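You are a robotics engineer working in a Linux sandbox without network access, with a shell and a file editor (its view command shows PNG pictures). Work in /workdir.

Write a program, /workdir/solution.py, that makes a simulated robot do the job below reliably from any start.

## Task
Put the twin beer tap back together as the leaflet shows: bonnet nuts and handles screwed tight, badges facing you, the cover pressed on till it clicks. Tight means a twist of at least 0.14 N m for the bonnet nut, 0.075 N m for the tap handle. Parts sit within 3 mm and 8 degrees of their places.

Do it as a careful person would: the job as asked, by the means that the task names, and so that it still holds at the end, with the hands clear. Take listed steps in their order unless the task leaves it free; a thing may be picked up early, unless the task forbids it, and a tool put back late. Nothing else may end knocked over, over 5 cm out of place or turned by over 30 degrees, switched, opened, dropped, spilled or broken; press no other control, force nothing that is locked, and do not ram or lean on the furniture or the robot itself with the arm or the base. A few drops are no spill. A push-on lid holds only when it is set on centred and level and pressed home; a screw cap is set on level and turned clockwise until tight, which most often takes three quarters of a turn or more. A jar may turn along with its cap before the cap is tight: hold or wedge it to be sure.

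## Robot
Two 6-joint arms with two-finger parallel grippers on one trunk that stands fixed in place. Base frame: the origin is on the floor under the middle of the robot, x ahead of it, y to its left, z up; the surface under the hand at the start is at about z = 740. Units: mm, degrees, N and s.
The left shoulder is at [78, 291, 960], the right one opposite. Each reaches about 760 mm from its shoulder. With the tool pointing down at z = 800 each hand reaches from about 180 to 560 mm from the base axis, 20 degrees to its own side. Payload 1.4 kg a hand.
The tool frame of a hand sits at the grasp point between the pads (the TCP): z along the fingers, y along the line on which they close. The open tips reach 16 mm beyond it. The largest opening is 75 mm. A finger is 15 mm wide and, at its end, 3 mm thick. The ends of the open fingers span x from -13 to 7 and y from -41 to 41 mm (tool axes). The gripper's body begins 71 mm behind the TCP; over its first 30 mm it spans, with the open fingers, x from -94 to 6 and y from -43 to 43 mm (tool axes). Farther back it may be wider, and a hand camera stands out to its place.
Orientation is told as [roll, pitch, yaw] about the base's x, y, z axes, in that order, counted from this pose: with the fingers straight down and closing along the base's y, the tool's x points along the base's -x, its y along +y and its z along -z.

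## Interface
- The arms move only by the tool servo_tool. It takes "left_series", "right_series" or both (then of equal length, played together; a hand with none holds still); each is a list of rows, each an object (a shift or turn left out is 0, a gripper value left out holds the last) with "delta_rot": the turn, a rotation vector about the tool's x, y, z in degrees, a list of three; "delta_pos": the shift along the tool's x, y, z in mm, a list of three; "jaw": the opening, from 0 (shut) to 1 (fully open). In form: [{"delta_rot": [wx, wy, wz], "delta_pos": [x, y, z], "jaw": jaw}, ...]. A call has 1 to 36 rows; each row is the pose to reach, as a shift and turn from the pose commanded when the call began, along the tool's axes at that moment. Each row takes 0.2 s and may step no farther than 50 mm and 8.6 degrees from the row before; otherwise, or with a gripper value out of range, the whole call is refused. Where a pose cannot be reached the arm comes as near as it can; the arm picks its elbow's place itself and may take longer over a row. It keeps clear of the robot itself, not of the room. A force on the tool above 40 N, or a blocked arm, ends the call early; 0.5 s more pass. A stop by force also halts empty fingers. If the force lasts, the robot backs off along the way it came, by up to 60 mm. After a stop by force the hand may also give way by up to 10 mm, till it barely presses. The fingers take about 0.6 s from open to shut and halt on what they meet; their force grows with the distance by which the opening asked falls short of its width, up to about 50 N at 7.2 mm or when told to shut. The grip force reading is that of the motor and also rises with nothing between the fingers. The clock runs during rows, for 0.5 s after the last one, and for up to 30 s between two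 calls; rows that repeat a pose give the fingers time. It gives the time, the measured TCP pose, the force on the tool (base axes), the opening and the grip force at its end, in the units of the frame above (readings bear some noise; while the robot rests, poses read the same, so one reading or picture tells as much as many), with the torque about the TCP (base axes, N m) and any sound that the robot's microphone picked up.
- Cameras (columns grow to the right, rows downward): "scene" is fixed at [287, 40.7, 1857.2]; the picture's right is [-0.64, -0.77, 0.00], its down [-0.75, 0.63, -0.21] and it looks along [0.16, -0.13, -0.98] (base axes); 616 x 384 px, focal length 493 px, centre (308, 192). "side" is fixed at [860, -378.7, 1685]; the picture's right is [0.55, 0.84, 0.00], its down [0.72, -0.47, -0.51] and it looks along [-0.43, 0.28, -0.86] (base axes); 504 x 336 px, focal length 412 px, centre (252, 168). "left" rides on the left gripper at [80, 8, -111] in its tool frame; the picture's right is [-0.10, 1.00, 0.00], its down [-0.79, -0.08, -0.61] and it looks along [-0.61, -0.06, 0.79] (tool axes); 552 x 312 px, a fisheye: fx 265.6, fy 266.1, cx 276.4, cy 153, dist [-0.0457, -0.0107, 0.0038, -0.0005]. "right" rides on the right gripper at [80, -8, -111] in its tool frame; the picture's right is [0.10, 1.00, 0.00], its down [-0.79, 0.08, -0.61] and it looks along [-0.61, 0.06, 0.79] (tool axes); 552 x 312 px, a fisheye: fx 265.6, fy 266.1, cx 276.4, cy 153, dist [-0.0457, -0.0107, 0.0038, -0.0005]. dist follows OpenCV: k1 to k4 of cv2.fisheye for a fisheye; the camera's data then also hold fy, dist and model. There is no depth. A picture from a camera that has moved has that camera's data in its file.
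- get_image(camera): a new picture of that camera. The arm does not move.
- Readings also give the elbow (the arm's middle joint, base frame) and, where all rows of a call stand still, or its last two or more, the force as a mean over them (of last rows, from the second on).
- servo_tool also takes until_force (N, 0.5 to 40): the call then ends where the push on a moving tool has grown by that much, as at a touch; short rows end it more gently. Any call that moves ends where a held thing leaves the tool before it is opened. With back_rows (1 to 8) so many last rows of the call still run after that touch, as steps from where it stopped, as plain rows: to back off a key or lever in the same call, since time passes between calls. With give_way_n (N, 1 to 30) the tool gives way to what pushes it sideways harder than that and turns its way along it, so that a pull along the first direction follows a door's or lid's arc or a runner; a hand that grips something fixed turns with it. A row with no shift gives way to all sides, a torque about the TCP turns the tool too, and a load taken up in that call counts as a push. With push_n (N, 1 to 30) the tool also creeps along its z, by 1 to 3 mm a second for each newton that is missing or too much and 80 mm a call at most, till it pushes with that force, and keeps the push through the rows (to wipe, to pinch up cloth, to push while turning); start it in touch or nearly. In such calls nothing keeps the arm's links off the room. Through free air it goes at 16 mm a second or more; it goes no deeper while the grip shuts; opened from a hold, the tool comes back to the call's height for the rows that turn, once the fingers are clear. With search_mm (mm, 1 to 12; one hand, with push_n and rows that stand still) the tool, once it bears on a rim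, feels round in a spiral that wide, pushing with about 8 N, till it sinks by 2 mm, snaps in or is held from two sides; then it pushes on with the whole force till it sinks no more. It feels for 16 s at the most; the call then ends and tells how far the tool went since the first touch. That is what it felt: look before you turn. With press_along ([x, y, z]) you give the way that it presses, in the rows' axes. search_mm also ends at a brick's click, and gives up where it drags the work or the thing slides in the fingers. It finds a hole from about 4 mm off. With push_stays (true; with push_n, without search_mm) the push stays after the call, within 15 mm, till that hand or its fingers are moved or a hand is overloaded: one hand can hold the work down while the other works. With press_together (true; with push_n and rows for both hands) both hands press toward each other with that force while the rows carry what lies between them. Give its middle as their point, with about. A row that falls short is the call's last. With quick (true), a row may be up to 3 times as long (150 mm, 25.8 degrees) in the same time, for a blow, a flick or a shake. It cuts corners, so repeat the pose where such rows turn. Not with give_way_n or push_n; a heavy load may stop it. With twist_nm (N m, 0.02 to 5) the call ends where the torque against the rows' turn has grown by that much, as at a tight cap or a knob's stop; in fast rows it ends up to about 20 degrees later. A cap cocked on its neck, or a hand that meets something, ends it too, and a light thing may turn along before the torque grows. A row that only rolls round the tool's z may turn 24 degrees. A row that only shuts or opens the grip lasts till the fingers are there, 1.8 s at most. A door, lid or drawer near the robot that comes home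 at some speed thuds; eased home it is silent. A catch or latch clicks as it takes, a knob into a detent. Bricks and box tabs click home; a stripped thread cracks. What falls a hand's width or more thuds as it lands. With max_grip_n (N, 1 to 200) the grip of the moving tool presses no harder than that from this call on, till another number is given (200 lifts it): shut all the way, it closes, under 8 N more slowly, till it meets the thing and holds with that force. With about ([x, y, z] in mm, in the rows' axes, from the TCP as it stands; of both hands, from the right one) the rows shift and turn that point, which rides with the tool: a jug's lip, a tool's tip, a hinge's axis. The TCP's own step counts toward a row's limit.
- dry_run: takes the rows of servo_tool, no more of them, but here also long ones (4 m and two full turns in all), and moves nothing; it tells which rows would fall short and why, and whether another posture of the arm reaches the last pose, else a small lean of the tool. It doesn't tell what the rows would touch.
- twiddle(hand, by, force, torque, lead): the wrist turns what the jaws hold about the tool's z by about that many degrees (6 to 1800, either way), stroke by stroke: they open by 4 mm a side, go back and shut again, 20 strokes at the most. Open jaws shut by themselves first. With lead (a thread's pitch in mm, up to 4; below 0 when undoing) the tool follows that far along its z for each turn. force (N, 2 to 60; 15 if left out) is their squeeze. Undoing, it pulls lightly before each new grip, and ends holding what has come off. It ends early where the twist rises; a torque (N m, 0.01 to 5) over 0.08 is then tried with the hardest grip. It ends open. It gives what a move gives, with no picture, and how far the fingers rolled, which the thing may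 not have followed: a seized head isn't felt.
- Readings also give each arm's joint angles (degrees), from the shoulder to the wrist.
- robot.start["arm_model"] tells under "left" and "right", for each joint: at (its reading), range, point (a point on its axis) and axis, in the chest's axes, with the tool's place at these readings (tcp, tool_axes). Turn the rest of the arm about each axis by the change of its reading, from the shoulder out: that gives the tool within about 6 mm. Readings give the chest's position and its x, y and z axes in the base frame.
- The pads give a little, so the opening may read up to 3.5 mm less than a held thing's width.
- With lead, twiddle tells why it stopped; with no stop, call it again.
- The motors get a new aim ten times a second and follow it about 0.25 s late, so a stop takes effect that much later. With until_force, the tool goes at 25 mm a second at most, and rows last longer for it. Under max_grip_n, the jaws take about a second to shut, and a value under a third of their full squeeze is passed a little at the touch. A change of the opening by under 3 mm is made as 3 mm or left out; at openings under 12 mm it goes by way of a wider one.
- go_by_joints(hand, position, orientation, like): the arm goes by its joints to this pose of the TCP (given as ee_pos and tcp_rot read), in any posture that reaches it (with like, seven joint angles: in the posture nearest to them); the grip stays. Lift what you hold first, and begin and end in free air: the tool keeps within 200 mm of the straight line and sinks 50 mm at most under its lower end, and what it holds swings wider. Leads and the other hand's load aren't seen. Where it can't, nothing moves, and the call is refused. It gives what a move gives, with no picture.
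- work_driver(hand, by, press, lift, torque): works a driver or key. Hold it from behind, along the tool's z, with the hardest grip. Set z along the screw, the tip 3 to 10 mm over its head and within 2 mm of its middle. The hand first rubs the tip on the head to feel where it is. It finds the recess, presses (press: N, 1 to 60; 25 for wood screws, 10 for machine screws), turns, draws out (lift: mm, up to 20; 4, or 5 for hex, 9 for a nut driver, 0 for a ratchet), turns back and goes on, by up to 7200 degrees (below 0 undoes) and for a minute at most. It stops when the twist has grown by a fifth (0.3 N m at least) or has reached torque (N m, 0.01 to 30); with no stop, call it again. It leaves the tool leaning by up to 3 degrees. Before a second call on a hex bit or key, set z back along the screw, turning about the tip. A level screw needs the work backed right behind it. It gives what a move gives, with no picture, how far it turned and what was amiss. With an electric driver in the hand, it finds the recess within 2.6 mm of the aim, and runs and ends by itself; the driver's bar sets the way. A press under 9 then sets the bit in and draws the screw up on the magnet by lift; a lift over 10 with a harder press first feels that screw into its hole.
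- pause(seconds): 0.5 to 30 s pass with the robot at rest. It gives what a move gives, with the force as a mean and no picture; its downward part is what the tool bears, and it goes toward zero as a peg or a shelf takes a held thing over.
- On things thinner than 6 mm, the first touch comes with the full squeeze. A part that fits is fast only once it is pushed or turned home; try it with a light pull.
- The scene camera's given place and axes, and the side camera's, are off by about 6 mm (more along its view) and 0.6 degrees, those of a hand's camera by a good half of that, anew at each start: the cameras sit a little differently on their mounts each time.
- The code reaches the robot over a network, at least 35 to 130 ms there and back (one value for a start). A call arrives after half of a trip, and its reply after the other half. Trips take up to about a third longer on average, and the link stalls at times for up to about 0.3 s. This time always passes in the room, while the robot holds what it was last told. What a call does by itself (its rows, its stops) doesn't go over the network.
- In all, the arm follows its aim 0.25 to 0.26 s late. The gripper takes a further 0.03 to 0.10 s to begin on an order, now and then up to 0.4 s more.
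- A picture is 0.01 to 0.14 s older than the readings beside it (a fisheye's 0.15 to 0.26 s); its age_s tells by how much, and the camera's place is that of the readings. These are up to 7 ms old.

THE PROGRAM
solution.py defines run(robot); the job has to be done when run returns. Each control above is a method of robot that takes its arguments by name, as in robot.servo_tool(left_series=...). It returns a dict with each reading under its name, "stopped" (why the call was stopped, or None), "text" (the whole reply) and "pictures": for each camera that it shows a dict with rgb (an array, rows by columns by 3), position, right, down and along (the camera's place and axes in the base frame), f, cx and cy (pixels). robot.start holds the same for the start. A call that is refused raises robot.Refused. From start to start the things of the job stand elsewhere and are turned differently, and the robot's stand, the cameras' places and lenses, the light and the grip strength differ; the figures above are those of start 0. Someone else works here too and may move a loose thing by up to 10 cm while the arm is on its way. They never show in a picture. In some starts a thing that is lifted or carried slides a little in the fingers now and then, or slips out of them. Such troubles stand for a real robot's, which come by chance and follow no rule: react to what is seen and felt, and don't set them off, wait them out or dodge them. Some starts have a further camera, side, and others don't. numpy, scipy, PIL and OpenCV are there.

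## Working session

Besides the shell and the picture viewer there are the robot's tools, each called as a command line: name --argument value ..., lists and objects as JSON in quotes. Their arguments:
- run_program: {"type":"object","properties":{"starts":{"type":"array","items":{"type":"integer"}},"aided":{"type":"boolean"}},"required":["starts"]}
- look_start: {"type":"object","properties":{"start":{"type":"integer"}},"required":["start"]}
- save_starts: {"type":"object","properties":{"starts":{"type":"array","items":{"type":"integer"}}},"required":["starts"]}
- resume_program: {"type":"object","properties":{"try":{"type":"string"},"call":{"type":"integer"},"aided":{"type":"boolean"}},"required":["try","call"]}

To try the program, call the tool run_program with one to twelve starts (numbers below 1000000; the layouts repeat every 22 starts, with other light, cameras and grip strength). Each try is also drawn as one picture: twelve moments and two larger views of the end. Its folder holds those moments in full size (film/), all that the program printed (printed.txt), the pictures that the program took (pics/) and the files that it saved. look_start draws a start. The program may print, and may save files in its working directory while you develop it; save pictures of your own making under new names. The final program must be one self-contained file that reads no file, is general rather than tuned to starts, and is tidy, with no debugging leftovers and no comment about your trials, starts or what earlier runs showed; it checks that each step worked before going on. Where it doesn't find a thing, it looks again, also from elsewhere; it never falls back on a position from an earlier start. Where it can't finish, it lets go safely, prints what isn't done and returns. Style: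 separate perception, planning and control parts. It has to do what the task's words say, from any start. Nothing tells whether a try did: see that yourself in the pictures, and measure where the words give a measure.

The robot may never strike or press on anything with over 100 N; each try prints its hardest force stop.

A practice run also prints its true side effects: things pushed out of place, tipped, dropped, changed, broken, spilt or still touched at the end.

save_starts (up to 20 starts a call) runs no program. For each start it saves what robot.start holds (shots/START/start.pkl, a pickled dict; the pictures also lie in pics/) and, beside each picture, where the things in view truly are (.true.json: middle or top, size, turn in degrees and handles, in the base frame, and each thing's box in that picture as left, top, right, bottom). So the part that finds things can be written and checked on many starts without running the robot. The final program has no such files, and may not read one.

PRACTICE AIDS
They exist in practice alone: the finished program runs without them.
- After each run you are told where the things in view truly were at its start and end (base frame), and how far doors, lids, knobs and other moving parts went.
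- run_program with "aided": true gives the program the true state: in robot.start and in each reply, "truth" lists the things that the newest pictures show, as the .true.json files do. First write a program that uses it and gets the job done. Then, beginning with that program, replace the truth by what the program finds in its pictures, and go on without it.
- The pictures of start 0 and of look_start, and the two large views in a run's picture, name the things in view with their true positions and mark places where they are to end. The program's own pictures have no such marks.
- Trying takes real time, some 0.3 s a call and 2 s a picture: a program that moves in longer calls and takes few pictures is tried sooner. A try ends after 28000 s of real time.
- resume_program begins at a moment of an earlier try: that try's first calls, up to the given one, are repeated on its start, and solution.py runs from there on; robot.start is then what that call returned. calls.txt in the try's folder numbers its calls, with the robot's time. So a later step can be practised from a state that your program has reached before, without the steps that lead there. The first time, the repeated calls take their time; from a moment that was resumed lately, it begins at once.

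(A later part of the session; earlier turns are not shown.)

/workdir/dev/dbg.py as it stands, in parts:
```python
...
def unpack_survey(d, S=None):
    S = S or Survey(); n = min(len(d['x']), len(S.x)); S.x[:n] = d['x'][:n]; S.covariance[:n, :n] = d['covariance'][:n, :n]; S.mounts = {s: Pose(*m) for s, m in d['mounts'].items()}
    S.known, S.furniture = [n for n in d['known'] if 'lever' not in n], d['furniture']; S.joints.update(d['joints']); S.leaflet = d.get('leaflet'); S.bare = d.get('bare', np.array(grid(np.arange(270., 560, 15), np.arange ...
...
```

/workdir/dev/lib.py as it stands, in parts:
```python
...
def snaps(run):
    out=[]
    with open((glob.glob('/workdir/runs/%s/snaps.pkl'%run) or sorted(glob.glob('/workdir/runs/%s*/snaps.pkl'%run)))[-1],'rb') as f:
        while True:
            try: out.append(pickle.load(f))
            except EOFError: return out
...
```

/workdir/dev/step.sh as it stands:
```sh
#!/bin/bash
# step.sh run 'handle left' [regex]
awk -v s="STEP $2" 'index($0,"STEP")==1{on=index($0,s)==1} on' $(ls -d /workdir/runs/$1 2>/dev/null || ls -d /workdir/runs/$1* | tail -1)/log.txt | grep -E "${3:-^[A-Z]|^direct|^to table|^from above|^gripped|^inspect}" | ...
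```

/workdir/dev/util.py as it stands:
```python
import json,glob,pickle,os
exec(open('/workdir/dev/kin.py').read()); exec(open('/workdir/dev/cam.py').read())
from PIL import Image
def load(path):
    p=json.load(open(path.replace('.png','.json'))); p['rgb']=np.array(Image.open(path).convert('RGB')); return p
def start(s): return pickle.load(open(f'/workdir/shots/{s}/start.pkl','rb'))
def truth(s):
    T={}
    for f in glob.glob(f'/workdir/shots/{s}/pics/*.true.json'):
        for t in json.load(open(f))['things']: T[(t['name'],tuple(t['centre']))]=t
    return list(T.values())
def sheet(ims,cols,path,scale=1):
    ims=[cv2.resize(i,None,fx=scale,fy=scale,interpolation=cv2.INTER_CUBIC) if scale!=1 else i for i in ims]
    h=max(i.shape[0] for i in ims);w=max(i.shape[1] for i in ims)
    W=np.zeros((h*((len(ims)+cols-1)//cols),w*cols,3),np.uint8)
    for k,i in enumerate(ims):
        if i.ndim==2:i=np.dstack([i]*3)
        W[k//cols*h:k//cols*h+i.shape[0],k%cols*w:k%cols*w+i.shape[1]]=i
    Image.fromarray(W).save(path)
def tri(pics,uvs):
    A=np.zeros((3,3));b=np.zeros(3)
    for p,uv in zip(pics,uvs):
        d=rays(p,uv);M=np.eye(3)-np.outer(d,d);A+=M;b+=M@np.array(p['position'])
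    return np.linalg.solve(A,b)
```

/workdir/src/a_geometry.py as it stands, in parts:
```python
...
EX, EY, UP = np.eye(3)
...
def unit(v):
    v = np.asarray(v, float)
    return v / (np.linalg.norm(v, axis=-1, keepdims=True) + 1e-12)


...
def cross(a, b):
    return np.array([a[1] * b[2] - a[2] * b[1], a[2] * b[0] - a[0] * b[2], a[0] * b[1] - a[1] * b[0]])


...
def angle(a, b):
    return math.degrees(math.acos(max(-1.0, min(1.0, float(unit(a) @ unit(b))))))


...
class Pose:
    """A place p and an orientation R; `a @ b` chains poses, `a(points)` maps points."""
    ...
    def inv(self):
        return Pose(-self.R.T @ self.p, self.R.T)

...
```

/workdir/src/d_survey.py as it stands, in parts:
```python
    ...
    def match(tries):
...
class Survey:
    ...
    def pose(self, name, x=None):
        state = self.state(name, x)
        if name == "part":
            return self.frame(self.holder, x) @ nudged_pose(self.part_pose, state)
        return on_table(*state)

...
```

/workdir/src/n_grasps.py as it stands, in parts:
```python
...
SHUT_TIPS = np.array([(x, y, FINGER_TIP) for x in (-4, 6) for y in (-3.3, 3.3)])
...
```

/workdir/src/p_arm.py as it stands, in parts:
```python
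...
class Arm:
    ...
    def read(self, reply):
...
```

View /workdir/v/a.png

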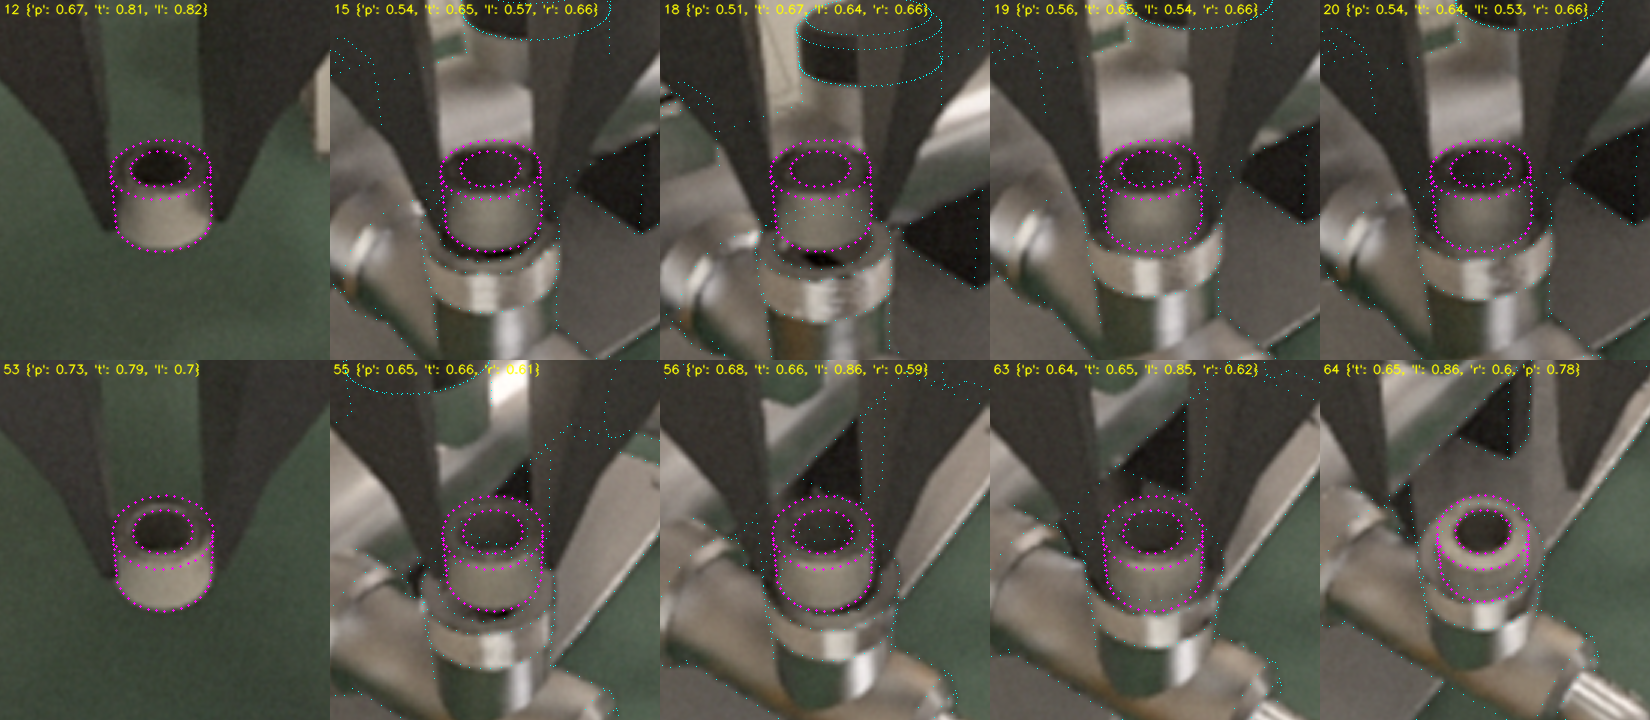

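```bash
cd /workdir && dev/step.sh 072_start47 'seat ring left' '.' 190 | head -30; cat src/t_job.py
```

```text
STEP seat ring left
  send r 13 to [238.9,-289.2,1009.2] err [1.9,0.0,-0.1] [0.1,0.1,0.3] F [1.9,0.8,1.7] T [0.02,0.0,0.01] w 0.0 39.1  
  send l 12 to [571.6,188.0,830.1] err [0.0,1.2,1.7] [-0.0,0.1,0.6] F [-7.7,2.8,0.0] T [0.04,0.01,0.03] w 57.2 0.0  
  send l 9 to [565.3,154.4,830.6] err [1.2,-0.8,2.3] [-0.2,-0.3,-0.2] F [-7.2,2.3,-0.1] T [0.01,-0.03,-0.02] w 57.2 0.0  
improve left doubt 2.0 ['tap','left board','right board'] [[386.0,551.0],[10.0,12.0],[7.0,12.0]]
improve left doubt 2.2 ['tap','left board','right board'] [[166.0,223.0],[39.0,58.0],[0.0,0.0]]
measure seat ring [(1,-167,0.96,0.85),(3,-167,0.96,0.85),(90,-124,0.67,0.56)]
inspect seat ring [604.8,163.02,745.9] 0.65 0.91
Route seat fit 1.09 ('left',21,20) [75.0,172.0,6.0] 1
improve left doubt 4.5 ['part'] [[67.0,78.0]]
improve left doubt 2.1 ['part'] [[67.0,79.0]]
  send l 8 to [603.6,162.6,810.9] err [1.4,0.2,2.7] [-0.0,-0.4,0.4] F [-7.8,2.8,0.6] T [0.0,-0.04,0.04] w 32.0 0.2  
  send l 2 to [598.9,162.7,803.2] err [-1.7,0.7,-1.7] [0.0,0.2,0.5] F [10.6,-2.9,-0.3] T [0.03,0.07,0.07] w 32.0 0.1  
  send l 2 to [605.1,161.3,811.7] err [1.4,-0.1,2.5] [-0.1,-0.3,0.5] F [-8.7,1.5,-0.2] T [-0.02,-0.04,0.05] w 32.0 0.1  
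  send l 2 to [600.3,162.7,805.0] err [-1.8,0.8,-2.1] [-0.0,0.4,0.4] F [9.0,-1.4,-0.9] T [0.0,0.03,0.03] w 32.0 0.0  
improve left doubt 3.2 ['tap','left board','right board','part'] [[43.0,53.0],[14.0,20.0],[0.0,0.0],[75.0,88.0]]
T 10 - fit 0.85 off [150.4,101.8,-93.2] tilt 1 F [9,-1,-1]
  send l 3 to [601.9,161.5,783.5] err [-1.3,-0.2,1.8] [-0.1,0.2,0.1] F [1.8,-0.1,1.4] T [0.01,0.04,0.02] w 32.0 0.0  
  send l 2 to [602.5,162.4,782.5] err [-0.7,0.3,2.4] [-0.1,0.1,0.1] F [-6.2,2.1,1.0] T [0.0,0.03,0.02] w 32.0 0.0  
improve left doubt 1.8 ['tap','left board','right board','part'] [[29.0,39.0],[11.0,14.0],[0.0,0.0],[77.0,91.0]]
T 11 - fit 0.84 off [150.5,101.7,-93.2] tilt 1 F [-6,2,1]
  send l 3 to [601.8,161.3,767.4] err [-1.0,-0.7,1.8] [-0.1,0.1,-0.0] F [2.2,-1.0,0.1] T [0.0,0.03,0.0] w 32.0 0.1  
  send l 3 to [600.5,162.6,759.9] err [-2.3,0.1,-1.1] [-0.0,0.5,0.0] F [-4.8,1.2,-0.1] T [-0.03,0.03,0.04] w 32.0 0.0  
  send l 2 to [604.3,161.8,764.2] err [0.8,-0.5,1.9] [-0.2,-0.1,0.0] F [-6.7,0.9,1.0] T [0.03,-0.02,0.05] w 32.0 0.1  
  send l 2 to [601.2,162.6,760.5] err [-1.1,0.0,-1.0] [-0.1,0.2,-0.0] F [6.0,-2.3,-1.3] T [0.02,0.05,0.02] w 32.0 0.0  
  send l 2 to [600.6,162.6,759.7] err [-1.7,-0.1,-1.8] [0.0,0.2,-0.1] F [8.5,-2.3,-0.2] T [0.0,0.04,0.01] w 16.8 51.0 {'max_grip_n': 200} 
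gripped 16.8 17.8
  send l 5 to [601.8,161.6,805.4] err [-0.8,-0.9,-2.3] [-0.1,-0.1,-0.2] F [3.2,-0.5,-2.0] T [-0.02,-0.03,-0.01] w 16.8 50.6  
improve left doubt 2.0 ['part'] [[61.0,91.0]]
improve left doubt 5.1 ['part'] [[61.0,90.0]]


# ----------------------------------------------------------------------------
# The job
# ----------------------------------------------------------------------------

STEPS = [(COVER, "left")] + [(kind, side) for kind in (SEAT_RING, LEVER, FRICTION_RING, NUT, HANDLE, BADGE) for side in SIDES]


class Job:
    """Works through the leaflet's steps."""

    SEATED_FIT = {COVER: 0.52, SEAT_RING: 0.54, LEVER: 0.44, FRICTION_RING: 0.56, NUT: 0.44, HANDLE: 0.56, BADGE: 0.56}
    RING_HIDDEN = 0.3  # Less red than this shows at the friction ring's place once the nut is over it.

    def __init__(self, cell):
        self.cell, self.survey = cell, cell.survey
        self.steps, self.carry, self.lost_at, self.askew = list(STEPS), None, None, None

    def routes(self, part, side):
        return Routes(self.survey, [arm.side for arm in self.cell.usable], self.cell.room_to_plan(part), part, side)

    def follow(self, part, pictures, route, fussy):
        """Moves a part along its route."""
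        cell = self.cell
        dbg("Route", part.kind.name[:4], route.purpose, route.cost, (route.pick.side, round(angle(route.pick.tool.axis, -UP)), round(angle(route.place.tool.axis, -UP))), self.survey.pose("tap").inv(part.middle).round(), round(part.tilt))  # DBG
        self.carry = carry = Carry(cell, part, route, fussy)
        if route.purpose == "drag":
            end = carry.drag(pictures)
            cell.parts.append(Part(part.kind, end, 0.7))
            cell.setbacks.append((None, end))
            return
        carry.take(pictures)
        carry.bring()
        if route.purpose == "rest":
            carry.set_down()
            carry.release()
            cell.parts.append(Part(part.kind, carry.pose))
            return
        try:
            carry.insert()
        except Trouble:
            if carry.holding:
                raise
        carry.release()

    def make_room(self, points, wanted=None):
        """Moves a loose part that lies close to these points on to a free spot; tells whether there was one to move."""
        gaps = [(Solids(part.solids()).distance(points).min(), part) for part in self.cell.parts
                if part is not wanted and part.kind in LOOSE_KINDS and part.match > 0.55]
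        for gap, guess in sorted(gaps, key=first):
            part, pictures = self.cell.inspect(guess) if gap < 22 else (None, [])
            route = self.routes(part, "left").aside() if part else Route()
            if route.cost < np.inf:
                self.follow(part, pictures, route, False)
                return True
        return False

    def move_part(self, kind, side, may_rest, fussy):
        """Moves a part on to its seat, or else prepares for that by one move; tells whether it is on its seat."""
        cell, wanted = self.cell, sum(other is kind for other, _ in self.steps)
        self.carry = None
        try:
            part, pictures = (self.askew, []) if self.askew else cell.find(kind, side, wanted, self.lost_at)
        except Hopeless:
            if self.lost_at is not None and self.make_room(self.lost_at + 15 * circle(6)):
                return False
            raise
        self.lost_at = self.askew = None
        route = self.routes(part, side).best(may_rest)
        if (route.cost == np.inf or route.purpose == "drag" or cell.mishaps_at(part)) and self.make_room(part.surface, part):
            return False
        if route.cost == np.inf:
            dbg("Route", kind.name[:4], "inf", self.survey.pose("tap").inv(part.middle).round(), round(part.tilt))  # DBG
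            cell.awkward.append(part.middle)
            raise Trouble("no hand can take the %s from where it lies" % kind.name)
        self.follow(part, pictures, route, fussy)
        return route.purpose == "fit"

    def sits_askew(self, kind, side, fussy):
        pose, seat = self.survey.pose("part"), self.survey.pose("tap") @ seat_of(kind, side)
        most_tilt = 15 if kind is LEVER else 4.5 if kind is BADGE and fussy else 9
        return pose.p[2] - seat.p[2] > TOO_HIGH[kind] or angle(pose.axis, UP) > most_tilt

    def check_seat(self, kind, side, fussy):
        """Makes sure that the part which was let go sits on its seat, or on the start of its thread."""
        cell, survey, least = self.cell, self.survey, self.SEATED_FIT[kind]
        fit = self.carry.look() if self.carry else 0.0
        if fit < least + 0.08 or kind in (NUT, BADGE) or self.sits_askew(kind, side, fussy):
            proper = (survey.pose("tap") @ seat_of(kind, side)).shifted(THREAD_LENGTH * UP * (kind in (NUT, HANDLE)))
            guesses = [(proper, [0.6, 0.6, 2, 3, 3, 3])]
            if norm((survey.pose("part").p - proper.p) * [1, 1, 0.4]) < 30:
                guesses.append((survey.pose("part"), [2, 2, 3, 6, 6, 6]))
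            cell.parts.append(expected := Part(kind, guesses[-1][0]))
            try:
                pictures = cell.close_views(expected)
            finally:
                cell.parts.remove(expected)
            fit = survey.refind(guesses, pictures, cell.clutter()) if pictures else fit
            pictures and (snap(pictures[-1], survey, {"part": fit}, kind), rep(self.carry or expected, cell, proper))  # DBG
            if kind is NUT and pictures:
                ring = Part(FRICTION_RING, survey.pose("tap") @ seat_of(FRICTION_RING, side))
                dbg("RED", colour_share(ring, pictures))  # DBG
                least = 0.0 if colour_share(ring, pictures) < self.RING_HIDDEN else np.inf
        if fit < least:
            raise Astray("the %s is not on its place" % kind.name)
        if fit >= self.SEATED_FIT[kind] and self.sits_askew(kind, side, fussy):
            self.askew = Part(kind, survey.pose("part"), guided=True)
            cell.parts.append(self.askew)
            raise Astray("the %s sits askew" % kind.name)

    def let_go(self, side):
        """After a mishap: sets down what is still held, frees the hands, and notes where to look for the part.

        Tells whether the part may have stayed on its seat.
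        """
        carry, cell, on_seat = self.carry, self.cell, False
        if carry:
            cell.setbacks.append((carry.arm.side, (carry.place if carry.taken else carry.pick).tool))
            if not carry.taken:
                cell.awkward.append(carry.part.middle)
                carry.part.match = 0.5 if carry.kind in LOOSE_KINDS else 1.0
            with suppress(Trouble):
                carry.give_up(side)
            on_seat, self.lost_at = carry.at_seat, carry.pose.p
        self.carry = None
        self.survey.hand_over(None)
        for arm in cell.arms.values():
            arm.back_off()
        return on_seat

    def fasten(self, kind, side):
        if kind is COVER:
            Fastening(self.cell, kind, side).press()
        elif kind in (NUT, HANDLE):
            Fastening(self.cell, kind, side).screw()

    def fit(self, kind, side):
        """Does one step of the leaflet, trying again after mishaps."""
        moves, mishaps, on_seat = 0, 0, False
        while moves + mishaps < 24:
            try:
                on_seat = on_seat or self.move_part(kind, side, moves <= mishaps // 3, mishaps < 4)
                if not on_seat:
                    moves += 1
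                    continue
                self.check_seat(kind, side, mishaps < 2)
                self.carry = self.lost_at = None
                self.fasten(kind, side)
                self.survey.mount(kind, side)
                self.cell.setbacks.clear()
                return
            except Trouble as trouble:
                dbg("TROUBLE", kind.name, side, trouble)  # DBG
                mishaps += 1
                on_seat = (self.let_go(side) or on_seat) and not isinstance(trouble, Astray)
                if isinstance(trouble, Astray) and self.lost_at is None:
                    self.lost_at = self.survey.pose("part").p
                if isinstance(trouble, Hopeless):
                    raise
        raise Trouble("the %s could not be brought to its place" % kind.name)

    def work(self):
        while self.steps:
            dbg("STEP", self.steps[0][0].name, self.steps[0][1])  # DBG
            self.fit(*self.steps[0])
            del self.steps[0]
            checkpoint(self, len(self.steps))  # DBG
```

```bash
cd /workdir && cat src/p_arm.py; cat dev/lib.py
```

```text
# ----------------------------------------------------------------------------
# Control: one arm
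# ----------------------------------------------------------------------------

class Trouble(Exception):
    """A step did not work out."""


class Astray(Trouble):
    """The part that was let go over its seat is not on it."""


class Hopeless(Trouble):
    """Another try would not help."""


class Arm:
    """Moves one arm to true poses, by way of the survey's estimate of its errors."""

    STIFFNESS = np.array([320.0, 320.0, 320.0, 18.0, 17.0, 17.0])
    OUT_OF_REACH = "out of reach"
    STRETCHED = 45.0  # With its elbow at less than this angle the arm is slow to come to rest.

    def __init__(self, robot, side, survey):
        self.robot, self.side, self.survey = robot, side, survey
        self.read(robot.start)
        self.aim = self.reading
        self.load, self.lag = np.zeros((0, 4)), np.zeros(6)
        self.mount = survey.mounts[side] = self.reading.inv @ Picture(side, robot.get_image(camera=side)["pictures"][side]).given

    def read(self, reply):
        roll, pitch, yaw = reply[self.side + "_tcp_rot"]
        self.reply = reply
        self.reading = Pose(reply[self.side + "_ee_pos"], rz(yaw) @ ry(pitch) @ rx(roll) @ TOOL_DOWN)
        self.joints = inverse(self.reading, self.side)
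        self.width = float(reply[self.side + "_grip_width"])
        self.force = np.array(reply[self.side + "_ft_force"], float)  # DBG
        self.torque = np.array(reply[self.side + "_ft_torque"], float)
        self.survey.moved(self.side, self.joints)

    @property
    def pose(self):
        return self.survey.tool(self.side, self.joints)

    def heard(self, sound):
        return any(sound in line for line in self.reply["text"].splitlines() if "heard" in line)

    def hand(self, width):
        """Balls round the hand and its load, in the tool frame."""
        return np.concatenate([finger_balls(width), palm_balls(self.side), self.load])

    def body(self):
        """Balls round the arm, the hand and its load."""
        joints = self.joints
        hand = placed(self.hand(self.width), self.survey.tool(self.side, joints))
        return np.concatenate([hand, link_balls(joints, self.side)[1], upper_arm_balls(joints, self.side)])

    def send(self, aims, opening=None, **options):
        """Runs through poses as the arm reads them; tells why it stopped early, if it did."""
        count = math.ceil(max(norm(aims[0].p - self.aim.p) / 45, norm(turn_of(aims[0].R @ self.aim.R.T)) / 8))
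        aims = [self.aim.toward(aims[0], k / count) for k in range(1, count)] + list(aims)
        rows = [{"delta_pos": self.aim.inv(aim.p).tolist(), "delta_rot": turn_of(self.aim.R.T @ aim.R).tolist()}
                for aim in aims]
        if opening is not None:
            rows[0]["jaw"] = min(1.0, opening / 75.0)
        try:
            self.read(self.robot.servo_tool(**{self.side + "_series": rows}, **options))
        except self.robot.Refused as refusal:
            raise Trouble("a move of the %s hand was refused (%s)" % (self.side, refusal)) from refusal
        stopped = self.reply["stopped"] or (self.OUT_OF_REACH if self.OUT_OF_REACH in self.reply["text"] else None)
        self.aim, self.lag = (self.reading, np.zeros(6)) if stopped else (aims[-1], self.lag)
        trace(self, aims, opening, options)  # DBG
        return stopped

    def plan(self, goal, room, width):
        """The poses, one for each row, of a free way to where the joints read `goal`."""
        hand = self.hand(width)

        def gap_at(joints):
            balls = np.concatenate([placed(hand, self.survey.tool(self.side, joints)), link_balls(joints, self.side)[1]])
            return min(room.gap(balls), (balls[:, 2] - balls[:, 3]).min() - TABLE - NUT.height + 10)

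        for margin, count in ((22, 40), (18, 120), (9, 40)):
            corners = find_path(self.joints, goal, gap_at, self.side, margin, count)
            if corners:
                margin < 22 and dbg("NARROW", margin)  # DBG
                return rows_along(corners, self.side)
        raise Trouble("there is no free way for the %s hand" % self.side)

    def travel(self, goal, room, opening=None):
        """Goes through free air to the pose where the joints read `goal`."""
        for _ in range(3):
            aims = self.plan(goal, room, max(self.width, opening or 0))
            aims += aims[-1:] * (5 if goal[2] < self.STRETCHED else 1)
            stopped = next(filter(None, (self.send(aims[k:k + 36], opening) for k in range(0, len(aims), 36))), None)
            if stopped != self.OUT_OF_REACH:
                break
            self.settle()
        if stopped:
            raise Trouble("the %s hand was stopped on its way" % self.side)
        self.settle()

    def settle(self):
        """Measures the joints' lag in free air. More than is natural means that a stop has shifted the robot's own aim."""
        if norm(self.reading.p - self.aim.p) > 7 or norm(turn_of(self.reading.R @ self.aim.R.T)) > 2.5:
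            dbg("RESYNC", self.reading.p - self.aim.p)  # DBG
            self.aim = self.reading
        self.lag = self.measured_lag()

    def reaches(self, pose):
        return joint_room(self.survey.joints_for(self.side, pose)) > 0

    def joints_for(self, pose):
        joints = self.survey.joints_for(self.side, pose)
        if joint_room(joints) < -1:
            raise Trouble("the %s hand cannot reach that far" % self.side)
        return joints

    def aim_for(self, pose, push=None, point=None):
        """What to command so that the tool has this pose and, as its joints give, pushes so at a point."""
        joints = self.joints_for(pose)
        if push is not None:
            levers = jacobian(joints, self.side, pose.inv(point))[:3] * math.degrees(1e-3)
            joints = joints + np.degrees(levers.T @ push / self.STIFFNESS)
        return forward(joints - self.lag, self.side)

    def glide(self, pose, step=12.0, opening=None, **options):
        """Goes to a pose in a straight line, by `step` millimetres a row."""
        goal = self.aim_for(pose)
        count = max(norm(goal.p - self.aim.p) / step, norm(turn_of(goal.R @ self.aim.R.T)) / 6, 1)
        count = min(math.ceil(count), 35)
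        aims = [self.aim.toward(goal, (k + 1) / count) for k in range(count)]
        return self.send(aims + [goal], opening, **options)

    def withdraw(self, start, offset):
        """Glides to this offset from a pose, or as far that way as the arm reaches."""
        poses = (start.shifted(share * offset) for share in np.linspace(1, 0, 11))
        for pose in itertools.islice(filter(self.reaches, poses), 1):
            self.glide(pose)

    def measured_lag(self):
        return self.joints - inverse(self.aim, self.side)

    def move(self, pose, within=2.0, step=12.0):
        """Glides to a pose through free air and makes up for what the joints lag behind."""
        lag, miss = self.lag, np.zeros(3)
        for _ in range(3):
            stopped, before, miss = self.glide(pose, step), miss, self.pose.p - pose.p
            if stopped or norm(miss) > 6 and miss @ before > 0.7 * before @ before > 25:
                self.lag = lag
                self.glide(self.pose)
                raise Trouble("the %s hand met something" % self.side)
            self.lag = self.lag + (self.measured_lag() - self.lag) * (1.0 if norm(miss) > 5 and miss @ before >= 0 else 0.5)
            if norm(miss) < within:
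                break

    def grip(self, opening, force=200):
        self.send([self.aim] * 2, opening, max_grip_n=force)

    def back_off(self):
        """Lets go of whatever the fingers squeeze, and lifts a low hand a little."""
        self.load = np.zeros((0, 4))
        if self.reply[self.side + "_finger_force"] > 5:
            self.grip(self.width + 12)
        if self.pose.p[2] < TABLE + 235:
            self.withdraw(self.pose, 25 * UP)
            self.settle()

    def picture(self):
        """A picture of the hand's camera, taken at rest, in which the fingers are marked as hiding what lies behind them."""
        for _ in range(4):
            picture = Picture(self.side, self.robot.get_image(camera=self.side)["pictures"][self.side])
            if norm(picture.given.p - self.reading(self.mount.p)) < 2:
                break
            dbg("CREEP", norm(picture.given.p - self.reading(self.mount.p)))  # DBG
            self.read(self.robot.pause(seconds=0.5))
        picture.joints, picture.width = self.joints, self.width
        self.survey.place(picture)
        for hull in finger_hulls(self.width):
            picture.cover(picture.tool(hull), 3)
        picture.cover(picture.tool(grid(np.linspace(-94, 8, 5), np.linspace(-60, 60, 9), -62)), 3)
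        return picture
import os
os.environ['OMP_NUM_THREADS']='1';os.environ['OPENBLAS_NUM_THREADS']='1'
import json,glob,pickle,time,sys
from PIL import Image
VERB=[1]
def dbg(*a):
    if VERB[0]:print(*a)
for _f in sorted(glob.glob('/workdir/src/[a-y]_*.py')): exec(compile(open(_f).read(),_f,'exec'))
np.set_printoptions(suppress=True,linewidth=200,precision=2)
_u=open('/workdir/dev/util.py').read();exec(_u[_u.index('def load'):_u.index('def tri')])
def zoom(pic,uv=None,box=None,k=3,col=(255,0,255),gamma=1):
    im=pic.rgb if gamma==1 else (255*(pic.rgb/255)**gamma).astype(np.uint8)
    x0,y0,x1,y1=[int(v) for v in box] if box is not None else (0,0,im.shape[1],im.shape[0])
    M=np.array([[k,0,-x0*k+(k-1)/2],[0,k,-y0*k+(k-1)/2]],float)
    im=cv2.warpAffine(im,M,(int((x1-x0)*k),int((y1-y0)*k)),flags=cv2.INTER_CUBIC)
    if uv is not None:
        for U,c in (uv if isinstance(uv,list) else [(uv,col)]):
            for a in U@M[:,:2].T+M[:,2]:
                if abs(a).max()<1e4: cv2.circle(im,tuple(np.round(a).astype(int)),1 if k>=3 else 0,c,-1)
    return im
def label(im,t): cv2.putText(im,str(t),(3,13),0,.45,(255,255,0),1,cv2.LINE_AA);return im

def reading(o,s):
    r=o[s+'_tcp_rot'];return Pose(o[s+'_ee_pos'],rz(r[2])@ry(r[1])@rx(r[0])@TOOL_DOWN)
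def runpics(folder,s):
    d=start(s);gm={k:reading(d,k).inv@Picture(k,d['pictures'][k]).given for k in SIDES};out=[]
    for f in sorted(glob.glob(folder+'/pics/*.png')):
        n=f[:-4].split('_')[-1];p=Picture(n,load(f));p.no=int(os.path.basename(f).split('_')[0])
        if n in SIDES: p.joints=inverse(p.given@gm[n].inv,n)
        out.append(p)
    return out,gm
def blank(p,w=75):
    for h in finger_hulls(w): p.cover(p.tool(h),3)
    p.cover(p.tool(grid(np.linspace(-94, 8, 5), np.linspace(-60, 60, 9), -62)), 3)
exec(open('/workdir/dev/dbg.py').read().replace('def dbg(','def dbg_('))
def data(pat): return pickle.load(open(sorted(glob.glob('/workdir/runs/%s/d.pkl'%pat))[-1],'rb'))
SETS={13:'020',14:'020',15:'021',0:'021',1:'021',6:'021',18:'021',4:'021'}
def dataset(s):
    D=data('%s_start%d'%(SETS[s],s));S=unpack_survey(D['survey'])
    B=[t for t in D['truth'] if t['name']=='parts board'];a=[];b=[]
    for t in B:
        n=min(('left board','right board'),key=lambda n:norm(S.pose(n).p[:2]-t['centre'][:2]));a.append(S.pose(n).p);b.append(np.r_[t['centre'][:2],TABLE])
    a,b=np.array(a),np.array(b);dy=heading(a[1]-a[0])-heading(b[1]-b[0]) if len(a)>1 else 0
    G=Pose(a.mean(0),rz(dy))@Pose(-b.mean(0))
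    for t in D['truth']+[t for t,_,_ in D['parts']]:t['c']=G(t['centre'])
    return D,S
NAMES={'manifold cover':COVER,'seat ring':SEAT_RING,'friction ring':FRICTION_RING,'bonnet nut':NUT,'tap handle':HANDLE}
def racks(S):return [h for s in SIDES for k in(LEVER,BADGE) for h in Part(k,S.pose(s+' board')@racked(k,s)).hulls()]
def leaf(S,s):
    import ast
    l=[l for l in open(glob.glob('/workdir/runs/%s_start%d/log.txt'%(SETS[s],s))[0]) if l.startswith('leaflet')][-1]
    S.leaflet=on_table(*ast.literal_eval(l[8:l.index(']')+1]))(LEAFLET)
def snaps(run):
    out=[]
    with open((glob.glob('/workdir/runs/%s/snaps.pkl'%run) or sorted(glob.glob('/workdir/runs/%s*/snaps.pkl'%run)))[-1],'rb') as f:
        while True:
            try: out.append(pickle.load(f))
            except EOFError: return out
class _R:
    def __init__(s,n): s.start=start(n); s.Refused=Exception
    def get_image(s,camera): return s.start
def job_at(path):
    import re
    return restore(_R(int(re.search(r'start(\d+)',path).group(1))%22),path)
def replay(J,run,numbers):
    """the run's own pictures, placed by the job's survey"""
    C=J.cell;S=C.survey;d=C.robot.start;gm={k:reading(d,k).inv@Picture(k,d['pictures'][k]).given for k in SIDES};out=[]
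    for f in sorted(glob.glob('/workdir/runs/%s/pics/*.png'%run),key=lambda x:int(os.path.basename(x).split('_')[0])):
        no=int(os.path.basename(f).split('_')[0]);n=f[:-4].split('_')[-1]
        if no in numbers:
            p=Picture(n,load(f));p.no=no
            if n in SIDES: p.joints=inverse(p.given@gm[n].inv,n);p.width=20;S.moved(n,p.joints)
            S.place(p)
            if n in SIDES: blank(p,20)
            p.cover_solids(Solids(stand(0)));S.improve(p,S.known,C.clutter());out.append(p)
    return out
```

```bash
cd /workdir && cat > /tmp/s1.py <<'E'
from lib import *
import re,ast
rows=[]
for d in sorted(glob.glob('/workdir/runs/0[67]*_start*')):
    run=os.path.basename(d)
    if int(run[:3])<63 or not os.path.exists(d+'/snaps.pkl') or not glob.glob(d+'/cp_*.pkl'): continue
    L=open(d+'/log.txt').read().split('\n')
    if not any(l.startswith('TRY edge seat') for l in L): continue
    try: S=unpack_survey(pickle.load(open(sorted(glob.glob(d+'/cp_*.pkl'))[0],'rb'))['survey'])
    except Exception as e: print(run,e); continue
    R=S.pose('tap').R; sn={s['no']:s for s in snaps(run)}
    cur=None; k=0
    for l in L:
        if l.startswith('Route') or l.startswith('STEP'): k=0; cur=None
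        if l.startswith('TRY edge seat'):
            k+=1; cur=dict(run=run,k=k,a=[float(v) for v in l.split()[-2:]],T=[]); rows.append(cur)
        m=re.match(r'T (\d+) seat r H fit \S+ off (\[.*?\]) tilt (\d+)',l)
        if m and cur is not None and int(m[1]) in sn:
            s=sn[int(m[1])]; tp,tR=s['pic']['tool']; on=unit((tR[:,2]-tR[:,0])*[1,1,0]); sd=cross(UP,on); off=R@np.array(ast.literal_eval(m[2]))
            held=Pose(tp,tR).inv@Pose(*s['pic']['camera'])@Pose(*s['seen'])
            cur['T'].append((off@on,off@sd,off[2],int(m[3]),held.inv(SHUT_TIPS)[:,2].min(),angle(tR[:,2],-UP)))
pickle.dump(rows,open('/tmp/ring.pkl','wb'))
for r in rows:
    hov=[t for t in r['T'] if t[3]>=5]; end=[t for t in r['T'] if t[3]<5]
    if not hov or not end or (r['run']=='072_start47' and r['k']>6 and hov[-1][4]<3): continue
    h,e=hov[-1],end[0]
    print(r['run'][1:3],r['run'][9:],r['k'],'lean %.0f free %.1f'%(h[5],h[4]),'a',*r['a'],'hov %.1f %.1f %.1f'%h[:3],'end %.1f %.1f %.1f'%e[:3],'then %.1f %.1f %.1f'%end[-1][:3] if len(end)>1 else '','' if end[-1][2]<2.5 else 'X')
E
dev/py /tmp/s1.py | grep -c . ; dev/py /tmp/s1.py | awk '{ if ($3>1 || $NF=="X") print }' | head -90
```

```text
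148
63 11 1 lean 17 free 6.3 a 0.0 0.0 hov 1.2 1.3 10.7 end -0.6 2.1 5.3  X
63 11 2 lean 18 free 6.3 a 0.0 0.0 hov 1.2 1.2 9.0 end -0.8 1.1 5.2  X
63 11 3 lean 18 free 6.2 a -1.2 0.0 hov -0.5 -0.1 8.8 end -2.0 -0.2 5.2  X
63 11 4 lean 18 free 6.3 a 1.2 0.0 hov 1.9 -0.5 10.7 end -0.4 0.5 0.4  
63 8 1 lean 49 free 5.7 a 0.0 0.0 hov 2.1 0.3 7.1 end -0.8 0.1 4.3  X
63 8 2 lean 49 free 5.7 a 0.0 0.0 hov 1.3 0.2 7.8 end -0.2 -0.2 4.3  X
63 8 3 lean 49 free 5.7 a -1.2 0.0 hov -0.3 -0.1 7.0 end -0.1 -0.1 4.2  X
63 8 4 lean 49 free 5.7 a 1.2 0.0 hov 3.0 -0.2 8.4 end -0.6 -0.0 4.3  X
63 8 5 lean 49 free 5.7 a 0.0 1.0 hov 1.8 -0.1 8.7 end -0.4 -0.0 4.2  X
63 8 6 lean 49 free 5.7 a 0.0 -1.0 hov 1.9 0.4 9.2 end 1.1 -0.4 2.1  
65 22 1 lean 42 free 1.7 a 0.0 0.0 hov 2.0 1.7 8.2 end -0.5 0.5 3.4 then -0.2 0.3 3.5 X
65 22 2 lean 42 free 1.7 a 0.0 0.0 hov 1.7 0.7 9.9 end 0.8 0.0 4.6  X
65 22 3 lean 42 free 1.7 a -1.2 0.0 hov 0.3 0.1 9.2 end 0.2 -0.1 4.3  X
65 22 4 lean 42 free 1.7 a 1.2 0.0 hov 3.5 0.5 8.9 end -0.5 0.1 3.5 then -0.0 0.2 3.5 X
65 22 5 lean 42 free 1.7 a 0.0 1.0 hov 1.5 0.4 9.0 end -0.3 0.3 3.5 then -0.2 0.2 3.5 X
65 22 6 lean 42 free 1.7 a 0.0 -1.0 hov 2.0 -0.5 9.8 end -0.8 -0.6 3.5 then 2.5 -0.3 4.7 X
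65 22 7 lean 42 free 1.7 a -2.4 0.0 hov -1.2 0.1 9.7 end -0.9 0.3 3.6 then -0.1 -0.0 4.3 X
65 22 8 lean 42 free 1.7 a 2.4 0.0 hov 3.8 0.6 9.7 end -0.9 0.1 3.5 then -0.2 0.1 3.5 X
65 22 9 lean 42 free 1.7 a -1.2 -1.0 hov 0.2 0.1 9.2 end -0.5 -0.5 3.5 then -0.2 -0.2 3.6 X
65 22 10 lean 42 free 1.7 a 1.2 1.0 hov 2.2 -0.1 9.5 end -0.7 0.5 3.5 then -0.1 0.0 3.5 X
65 22 11 lean 42 free 1.7 a -1.2 1.0 hov -0.1 1.4 9.4 end -1.1 -0.2 3.6 then -0.2 0.1 3.5 X
65 22 12 lean 42 free 1.7 a 1.2 -1.0 hov 3.4 0.5 10.0 end -0.7 -0.4 3.7 then -0.1 0.0 3.4 X
65 22 13 lean 42 free 1.7 a -3.6 0.0 hov -2.0 1.1 9.2 end -0.4 -0.5 3.6 then -0.1 0.0 3.4 X
65 22 14 lean 42 free 1.7 a 3.6 0.0 hov 5.2 1.6 9.6 end -1.4 -0.5 3.6 then -0.1 -0.2 3.4 X
65 22 1 lean 78 free 11.9 a 0.0 0.0 hov 6.0 0.4 0.3 end -8.2 -2.1 5.8  X
65 22 2 lean 75 free 4.7 a 0.0 0.0 hov 1.4 1.4 9.4 end 0.7 -0.5 0.7  
65 26 1 lean 7 free 6.3 a 0.0 0.0 hov 0.5 -0.3 8.9 end 1.7 0.1 4.9  X
65 26 2 lean 7 free 6.3 a 0.0 0.0 hov -0.1 0.3 9.1 end 0.4 -0.2 0.2  
65 26 1 lean 29 free 2.0 a 0.0 0.0 hov 2.6 -0.3 8.4 end 1.1 -0.3 2.7 then 2.6 -1.3 3.7 X
65 26 2 lean 29 free 2.0 a 0.0 0.0 hov 1.5 -0.3 10.8 end 1.3 -0.3 2.6 then 1.3 -0.1 2.5 X
65 33 1 lean 18 free 6.1 a 0.0 0.0 hov 2.5 -0.4 8.6 end 1.6 -0.0 5.1  X
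65 33 2 lean 18 free 6.1 a 0.0 0.0 hov 1.9 1.2 9.7 end 1.7 -0.1 5.0  X
65 33 3 lean 18 free 6.1 a -1.2 0.0 hov 0.9 0.3 9.3 end -0.0 -0.7 1.3  
65 35 1 lean 39 free 3.9 a 0.0 0.0 hov 2.9 -0.9 9.8 end 2.7 0.0 4.6  X
65 35 2 lean 39 free 3.9 a 0.0 0.0 hov 1.4 0.2 8.3 end -0.0 -0.1 0.5  
65 43 1 lean 17 free 6.0 a 0.0 0.0 hov 1.1 0.8 8.1 end 2.2 0.1 4.4  X
65 43 2 lean 17 free 6.0 a 0.0 0.0 hov 0.7 1.0 9.0 end 0.3 -0.5 1.7  
66 23 1 lean 19 free 6.0 a 0.0 0.0 hov 0.2 -0.4 8.5 end 0.6 1.8 4.2  X
66 23 2 lean 19 free 6.0 a 0.0 0.0 hov 0.7 1.7 9.3 end 1.0 -0.6 0.0  
66 24 1 lean 19 free 5.9 a 0.0 0.0 hov 1.0 -0.3 8.1 end 1.7 -0.1 5.1  X
66 24 2 lean 19 free 5.9 a 0.0 0.0 hov 1.0 -1.5 8.3 end 1.6 -0.4 5.2  X
66 24 3 lean 19 free 5.9 a -1.2 0.0 hov 0.4 -0.1 9.4 end -0.1 -0.3 1.4  
66 27 1 lean 17 free 6.7 a 0.0 0.0 hov 1.0 0.3 9.5 end 1.0 0.3 5.0  X
66 27 2 lean 17 free 6.7 a 0.0 0.0 hov 0.5 -0.4 8.2 end 1.9 -0.1 5.0  X
66 27 3 lean 17 free 6.7 a -1.2 0.0 hov -1.0 -0.8 7.7 end 0.1 0.3 1.1  
66 31 1 lean 30 free 4.9 a 0.0 0.0 hov 2.0 -0.6 7.5 end 2.1 -0.0 4.8  X
66 31 2 lean 30 free 4.9 a 0.0 0.0 hov 2.9 -0.8 7.8 end -0.5 0.1 0.3  
66 31 1 lean 28 free 5.6 a 0.0 0.0 hov 2.1 0.8 7.6 end 1.8 -0.2 4.6  X
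66 31 2 lean 28 free 5.6 a 0.0 0.0 hov 1.0 1.6 9.3 end 1.8 -0.1 4.5  X
66 31 3 lean 28 free 5.6 a -1.2 0.0 hov 0.9 1.0 8.2 end 0.3 -0.5 0.7  
66 34 1 lean 59 free 4.4 a 0.0 0.0 hov 1.0 1.4 10.3 end -2.2 -0.4 7.9  X
68 27 1 lean 18 free 5.8 a 0.0 0.0 hov 0.7 0.3 7.8 end 1.7 0.2 5.5  X
68 27 2 lean 18 free 5.8 a 0.0 0.0 hov 1.4 -0.2 8.3 end 2.2 0.1 5.5  X
68 27 3 lean 18 free 5.8 a -1.2 0.0 hov -0.0 -0.9 7.9 end -0.7 0.8 1.8  
68 27 1 lean 7 free 6.3 a 0.0 0.0 hov 0.9 1.5 8.3 end 1.0 1.0 4.8  X
68 27 2 lean 7 free 6.3 a 0.0 0.0 hov 0.4 0.8 9.0 end 1.8 0.1 4.8  X
68 27 3 lean 7 free 6.4 a -1.2 0.0 hov 0.3 0.2 9.4 end 0.7 -0.0 0.0  
68 36 1 lean 17 free 5.8 a 0.0 0.0 hov 1.0 0.5 7.4 end 1.1 -0.1 5.5  X
68 36 2 lean 17 free 5.8 a 0.0 0.0 hov 0.6 0.7 8.1 end 1.9 0.1 5.5  X
68 36 3 lean 17 free 5.8 a -1.2 0.0 hov -0.5 -0.2 8.8 end 0.2 0.1 1.1  
68 38 1 lean 28 free 4.2 a 0.0 0.0 hov 1.2 0.5 7.3 end 1.4 1.0 3.9 then 2.1 2.9 3.9 X
68 38 2 lean 28 free 4.2 a 0.0 0.0 hov 2.1 -0.1 8.8 end 0.0 0.1 1.3  
68 38 1 lean 19 free 5.9 a 0.0 0.0 hov 1.5 0.4 8.7 end 1.5 -0.3 4.1  X
68 38 2 lean 19 free 5.9 a 0.0 0.0 hov 1.5 0.6 9.8 end 0.7 -0.6 0.1  
68 41 1 lean 58 free 3.6 a 0.0 0.0 hov 1.2 -1.0 10.1 end -0.1 -0.0 2.6 then -0.1 -1.9 3.5 X
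68 41 2 lean 58 free 3.7 a 0.0 0.0 hov 2.5 0.4 9.1 end -0.0 0.1 2.6 then 0.7 -0.6 2.5 X
68 41 3 lean 58 free 3.8 a -1.2 0.0 hov 0.2 0.5 8.5 end -0.0 0.1 2.5  X
72 45 1 lean 38 free 4.6 a 0.0 0.0 hov 1.8 -1.1 7.6 end 2.4 -1.2 4.8  X
72 45 2 lean 38 free 4.6 a 0.0 0.0 hov 1.4 -0.7 9.5 end -0.3 0.1 0.8  
72 46 1 lean 19 free 5.7 a 0.0 0.0 hov 1.0 -1.9 10.0 end 2.2 -1.7 5.1  X
72 46 2 lean 19 free 5.7 a 0.0 0.0 hov 0.6 -1.2 10.8 end 2.3 -0.6 5.0  X
72 46 3 lean 19 free 5.8 a -1.2 0.0 hov 0.1 -0.3 8.8 end -0.3 -0.2 0.1  
72 46 1 lean 18 free 5.3 a 0.0 0.0 hov 1.7 0.0 7.7 end 2.6 -0.0 5.2  X
72 46 2 lean 18 free 5.3 a 0.0 0.0 hov 1.0 0.9 8.3 end 2.4 -0.1 5.1  X
72 46 3 lean 18 free 5.3 a -1.2 0.0 hov 0.0 0.0 8.6 end 0.0 0.1 1.9  
72 47 1 lean 28 free 1.5 a 0.0 0.0 hov 2.2 -1.5 10.5 end 2.2 -1.0 4.8  X
72 47 2 lean 28 free 1.5 a 0.0 0.0 hov 2.3 -1.1 10.0 end 0.9 -0.1 4.8  X
72 47 3 lean 28 free 1.5 a -1.2 0.0 hov 0.4 -0.5 9.2 end -0.1 -0.2 3.1 then 0.5 -0.2 3.1 X
72 47 4 lean 28 free 1.4 a 1.2 0.0 hov 3.2 -0.6 10.2 end 0.3 0.2 3.1 then 0.5 0.4 2.9 X
72 47 5 lean 28 free 1.4 a 0.0 1.0 hov 1.3 0.3 8.5 end -0.4 0.3 3.0 then 0.7 0.3 3.0 X
72 47 6 lean 28 free 1.4 a 0.0 -1.0 hov 2.0 0.3 9.4 end -0.4 0.3 3.0 then 0.5 0.1 3.0 X
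72 47 1 lean 18 free 4.5 a 0.0 0.0 hov 0.2 -1.3 7.7 end 1.5 1.2 3.8 then 2.4 -0.2 3.7 X
72 47 2 lean 18 free 4.5 a 0.0 0.0 hov 1.5 -0.7 9.3 end 2.2 1.7 3.6 then 1.5 1.1 3.8 X
72 47 3 lean 18 free 4.5 a -1.2 0.0 hov 0.9 -1.3 9.7 end 0.5 -0.0 0.6  
72 47 1 lean 18 free 4.5 a 0.0 0.0 hov 0.9 -0.3 7.7 end 2.1 -0.1 5.3  X
72 47 2 lean 18 free 4.5 a 0.0 0.0 hov 1.4 1.3 8.2 end 2.1 -0.1 5.4  X
72 47 3 lean 18 free 4.5 a -1.2 0.0 hov -0.3 1.0 8.6 end 0.7 0.0 5.3  X
72 47 4 lean 19 free 4.5 a 1.2 0.0 hov 1.2 0.3 8.8 end 3.9 0.0 5.4  X
72 47 5 lean 19 free 4.5 a 0.0 1.0 hov 1.9 1.0 8.8 end 2.1 -0.1 5.3  X
72 47 6 lean 18 free 4.5 a 0.0 -1.0 hov 1.1 -0.2 9.6 end 2.1 -0.1 5.3  X
```

```bash
cd /workdir && cat > /tmp/s2.py <<'E'
from lib import *
rows=pickle.load(open('/tmp/ring.pkl','rb'));D=[]
for r in rows:
    hov=[t for t in r['T'] if t[3]>=5]; end=[t for t in r['T'] if t[3]<5]
    if hov and end and hov[-1][4]>3.5: D.append((r['a'][0],hov[-1][0],hov[-1][5],end[-1][2]<2.7,end[0][0],r['k'],hov[-1][4]))
D=np.array(D,float)
for lo,hi in ((0,25),(25,45),(45,90)):
    m=(D[:,2]>=lo)&(D[:,2]<hi);print('lean',lo,hi,'n',m.sum())
    for a in (-1.2,0,1.2): 
        k=m&(D[:,0]==a); print('   ahead',a,int(D[k,3].sum()),'/',k.sum(), 'fail ends',np.sort(D[k&(D[:,3]==0),4]).round(1))
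    for a,b in ((-9,0),(0,.75),(.75,1.5),(1.5,2.2),(2.2,9)):
        k=m&(D[:,1]>=a)&(D[:,1]<b); print('   hover',a,b,int(D[k,3].sum()),'/',k.sum())
fr=np.array([[t for t in r['T'] if t[3]>=5][-1][4:6] for r in rows if r['k']==1 and [t for t in r['T'] if t[3]>=5]])
print(np.sort(fr[:,0]).round(1))
E
dev/py /tmp/s2.py
```

```text
lean 0 25 n 70
   ahead -1.2 11 / 13 fail ends [-2.   0.7]
   ahead 0 20 / 54 fail ends [-0.8 -0.6  0.6  0.8  1.   1.   1.1  1.4  1.5  1.5  1.5  1.6  1.6  1.7  1.7  1.7  1.7  1.8  1.9  1.9  2.1  2.1  2.1  2.1  2.2  2.2  2.2  2.2  2.3  2.4  2.4  2.5  2.6  3.4]
   ahead 1.2 1 / 2 fail ends [3.9]
   hover -9 0 8 / 10
   hover 0 0.75 10 / 20
   hover 0.75 1.5 7 / 25
   hover 1.5 2.2 6 / 11
   hover 2.2 9 2 / 4
lean 25 45 n 30
   ahead -1.2 1 / 1 fail ends []
   ahead 0 23 / 29 fail ends [1.4 1.8 1.8 2.1 2.4 2.7]
   ahead 1.2 0 / 0 fail ends []
   hover -9 0 0 / 0
   hover 0 0.75 2 / 2
   hover 0.75 1.5 6 / 8
   hover 1.5 2.2 9 / 12
   hover 2.2 9 7 / 8
lean 45 90 n 21
   ahead -1.2 1 / 2 fail ends [-0.1]
   ahead 0 12 / 18 fail ends [-8.2 -2.2 -0.8 -0.4 -0.2 -0.1]
   ahead 1.2 0 / 1 fail ends [-0.6]
   hover -9 0 1 / 2
   hover 0 0.75 1 / 1
   hover 0.75 1.5 3 / 6
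   hover 1.5 2.2 6 / 8
   hover 2.2 9 2 / 4
[ 1.5  1.7  2.   2.5  2.7  3.1  3.3  3.4  3.6  3.6  3.6  3.7  3.8  3.8  3.9  3.9  3.9  4.   4.2  4.3  4.3  4.3  4.4  4.4  4.4  4.4  4.4  4.4  4.5  4.5  4.5  4.5  4.5  4.6  4.7  4.7  4.9  4.9  4.9
  4.9  4.9  5.   5.2  5.3  5.3  5.3  5.4  5.4  5.4  5.5  5.5  5.6  5.6  5.7  5.7  5.7  5.7  5.8  5.8  5.8  5.8  5.9  5.9  6.   6.   6.   6.   6.1  6.2  6.3  6.3  6.3  6.4  6.4  6.5  6.5  6.7  7.
 11.9]
```

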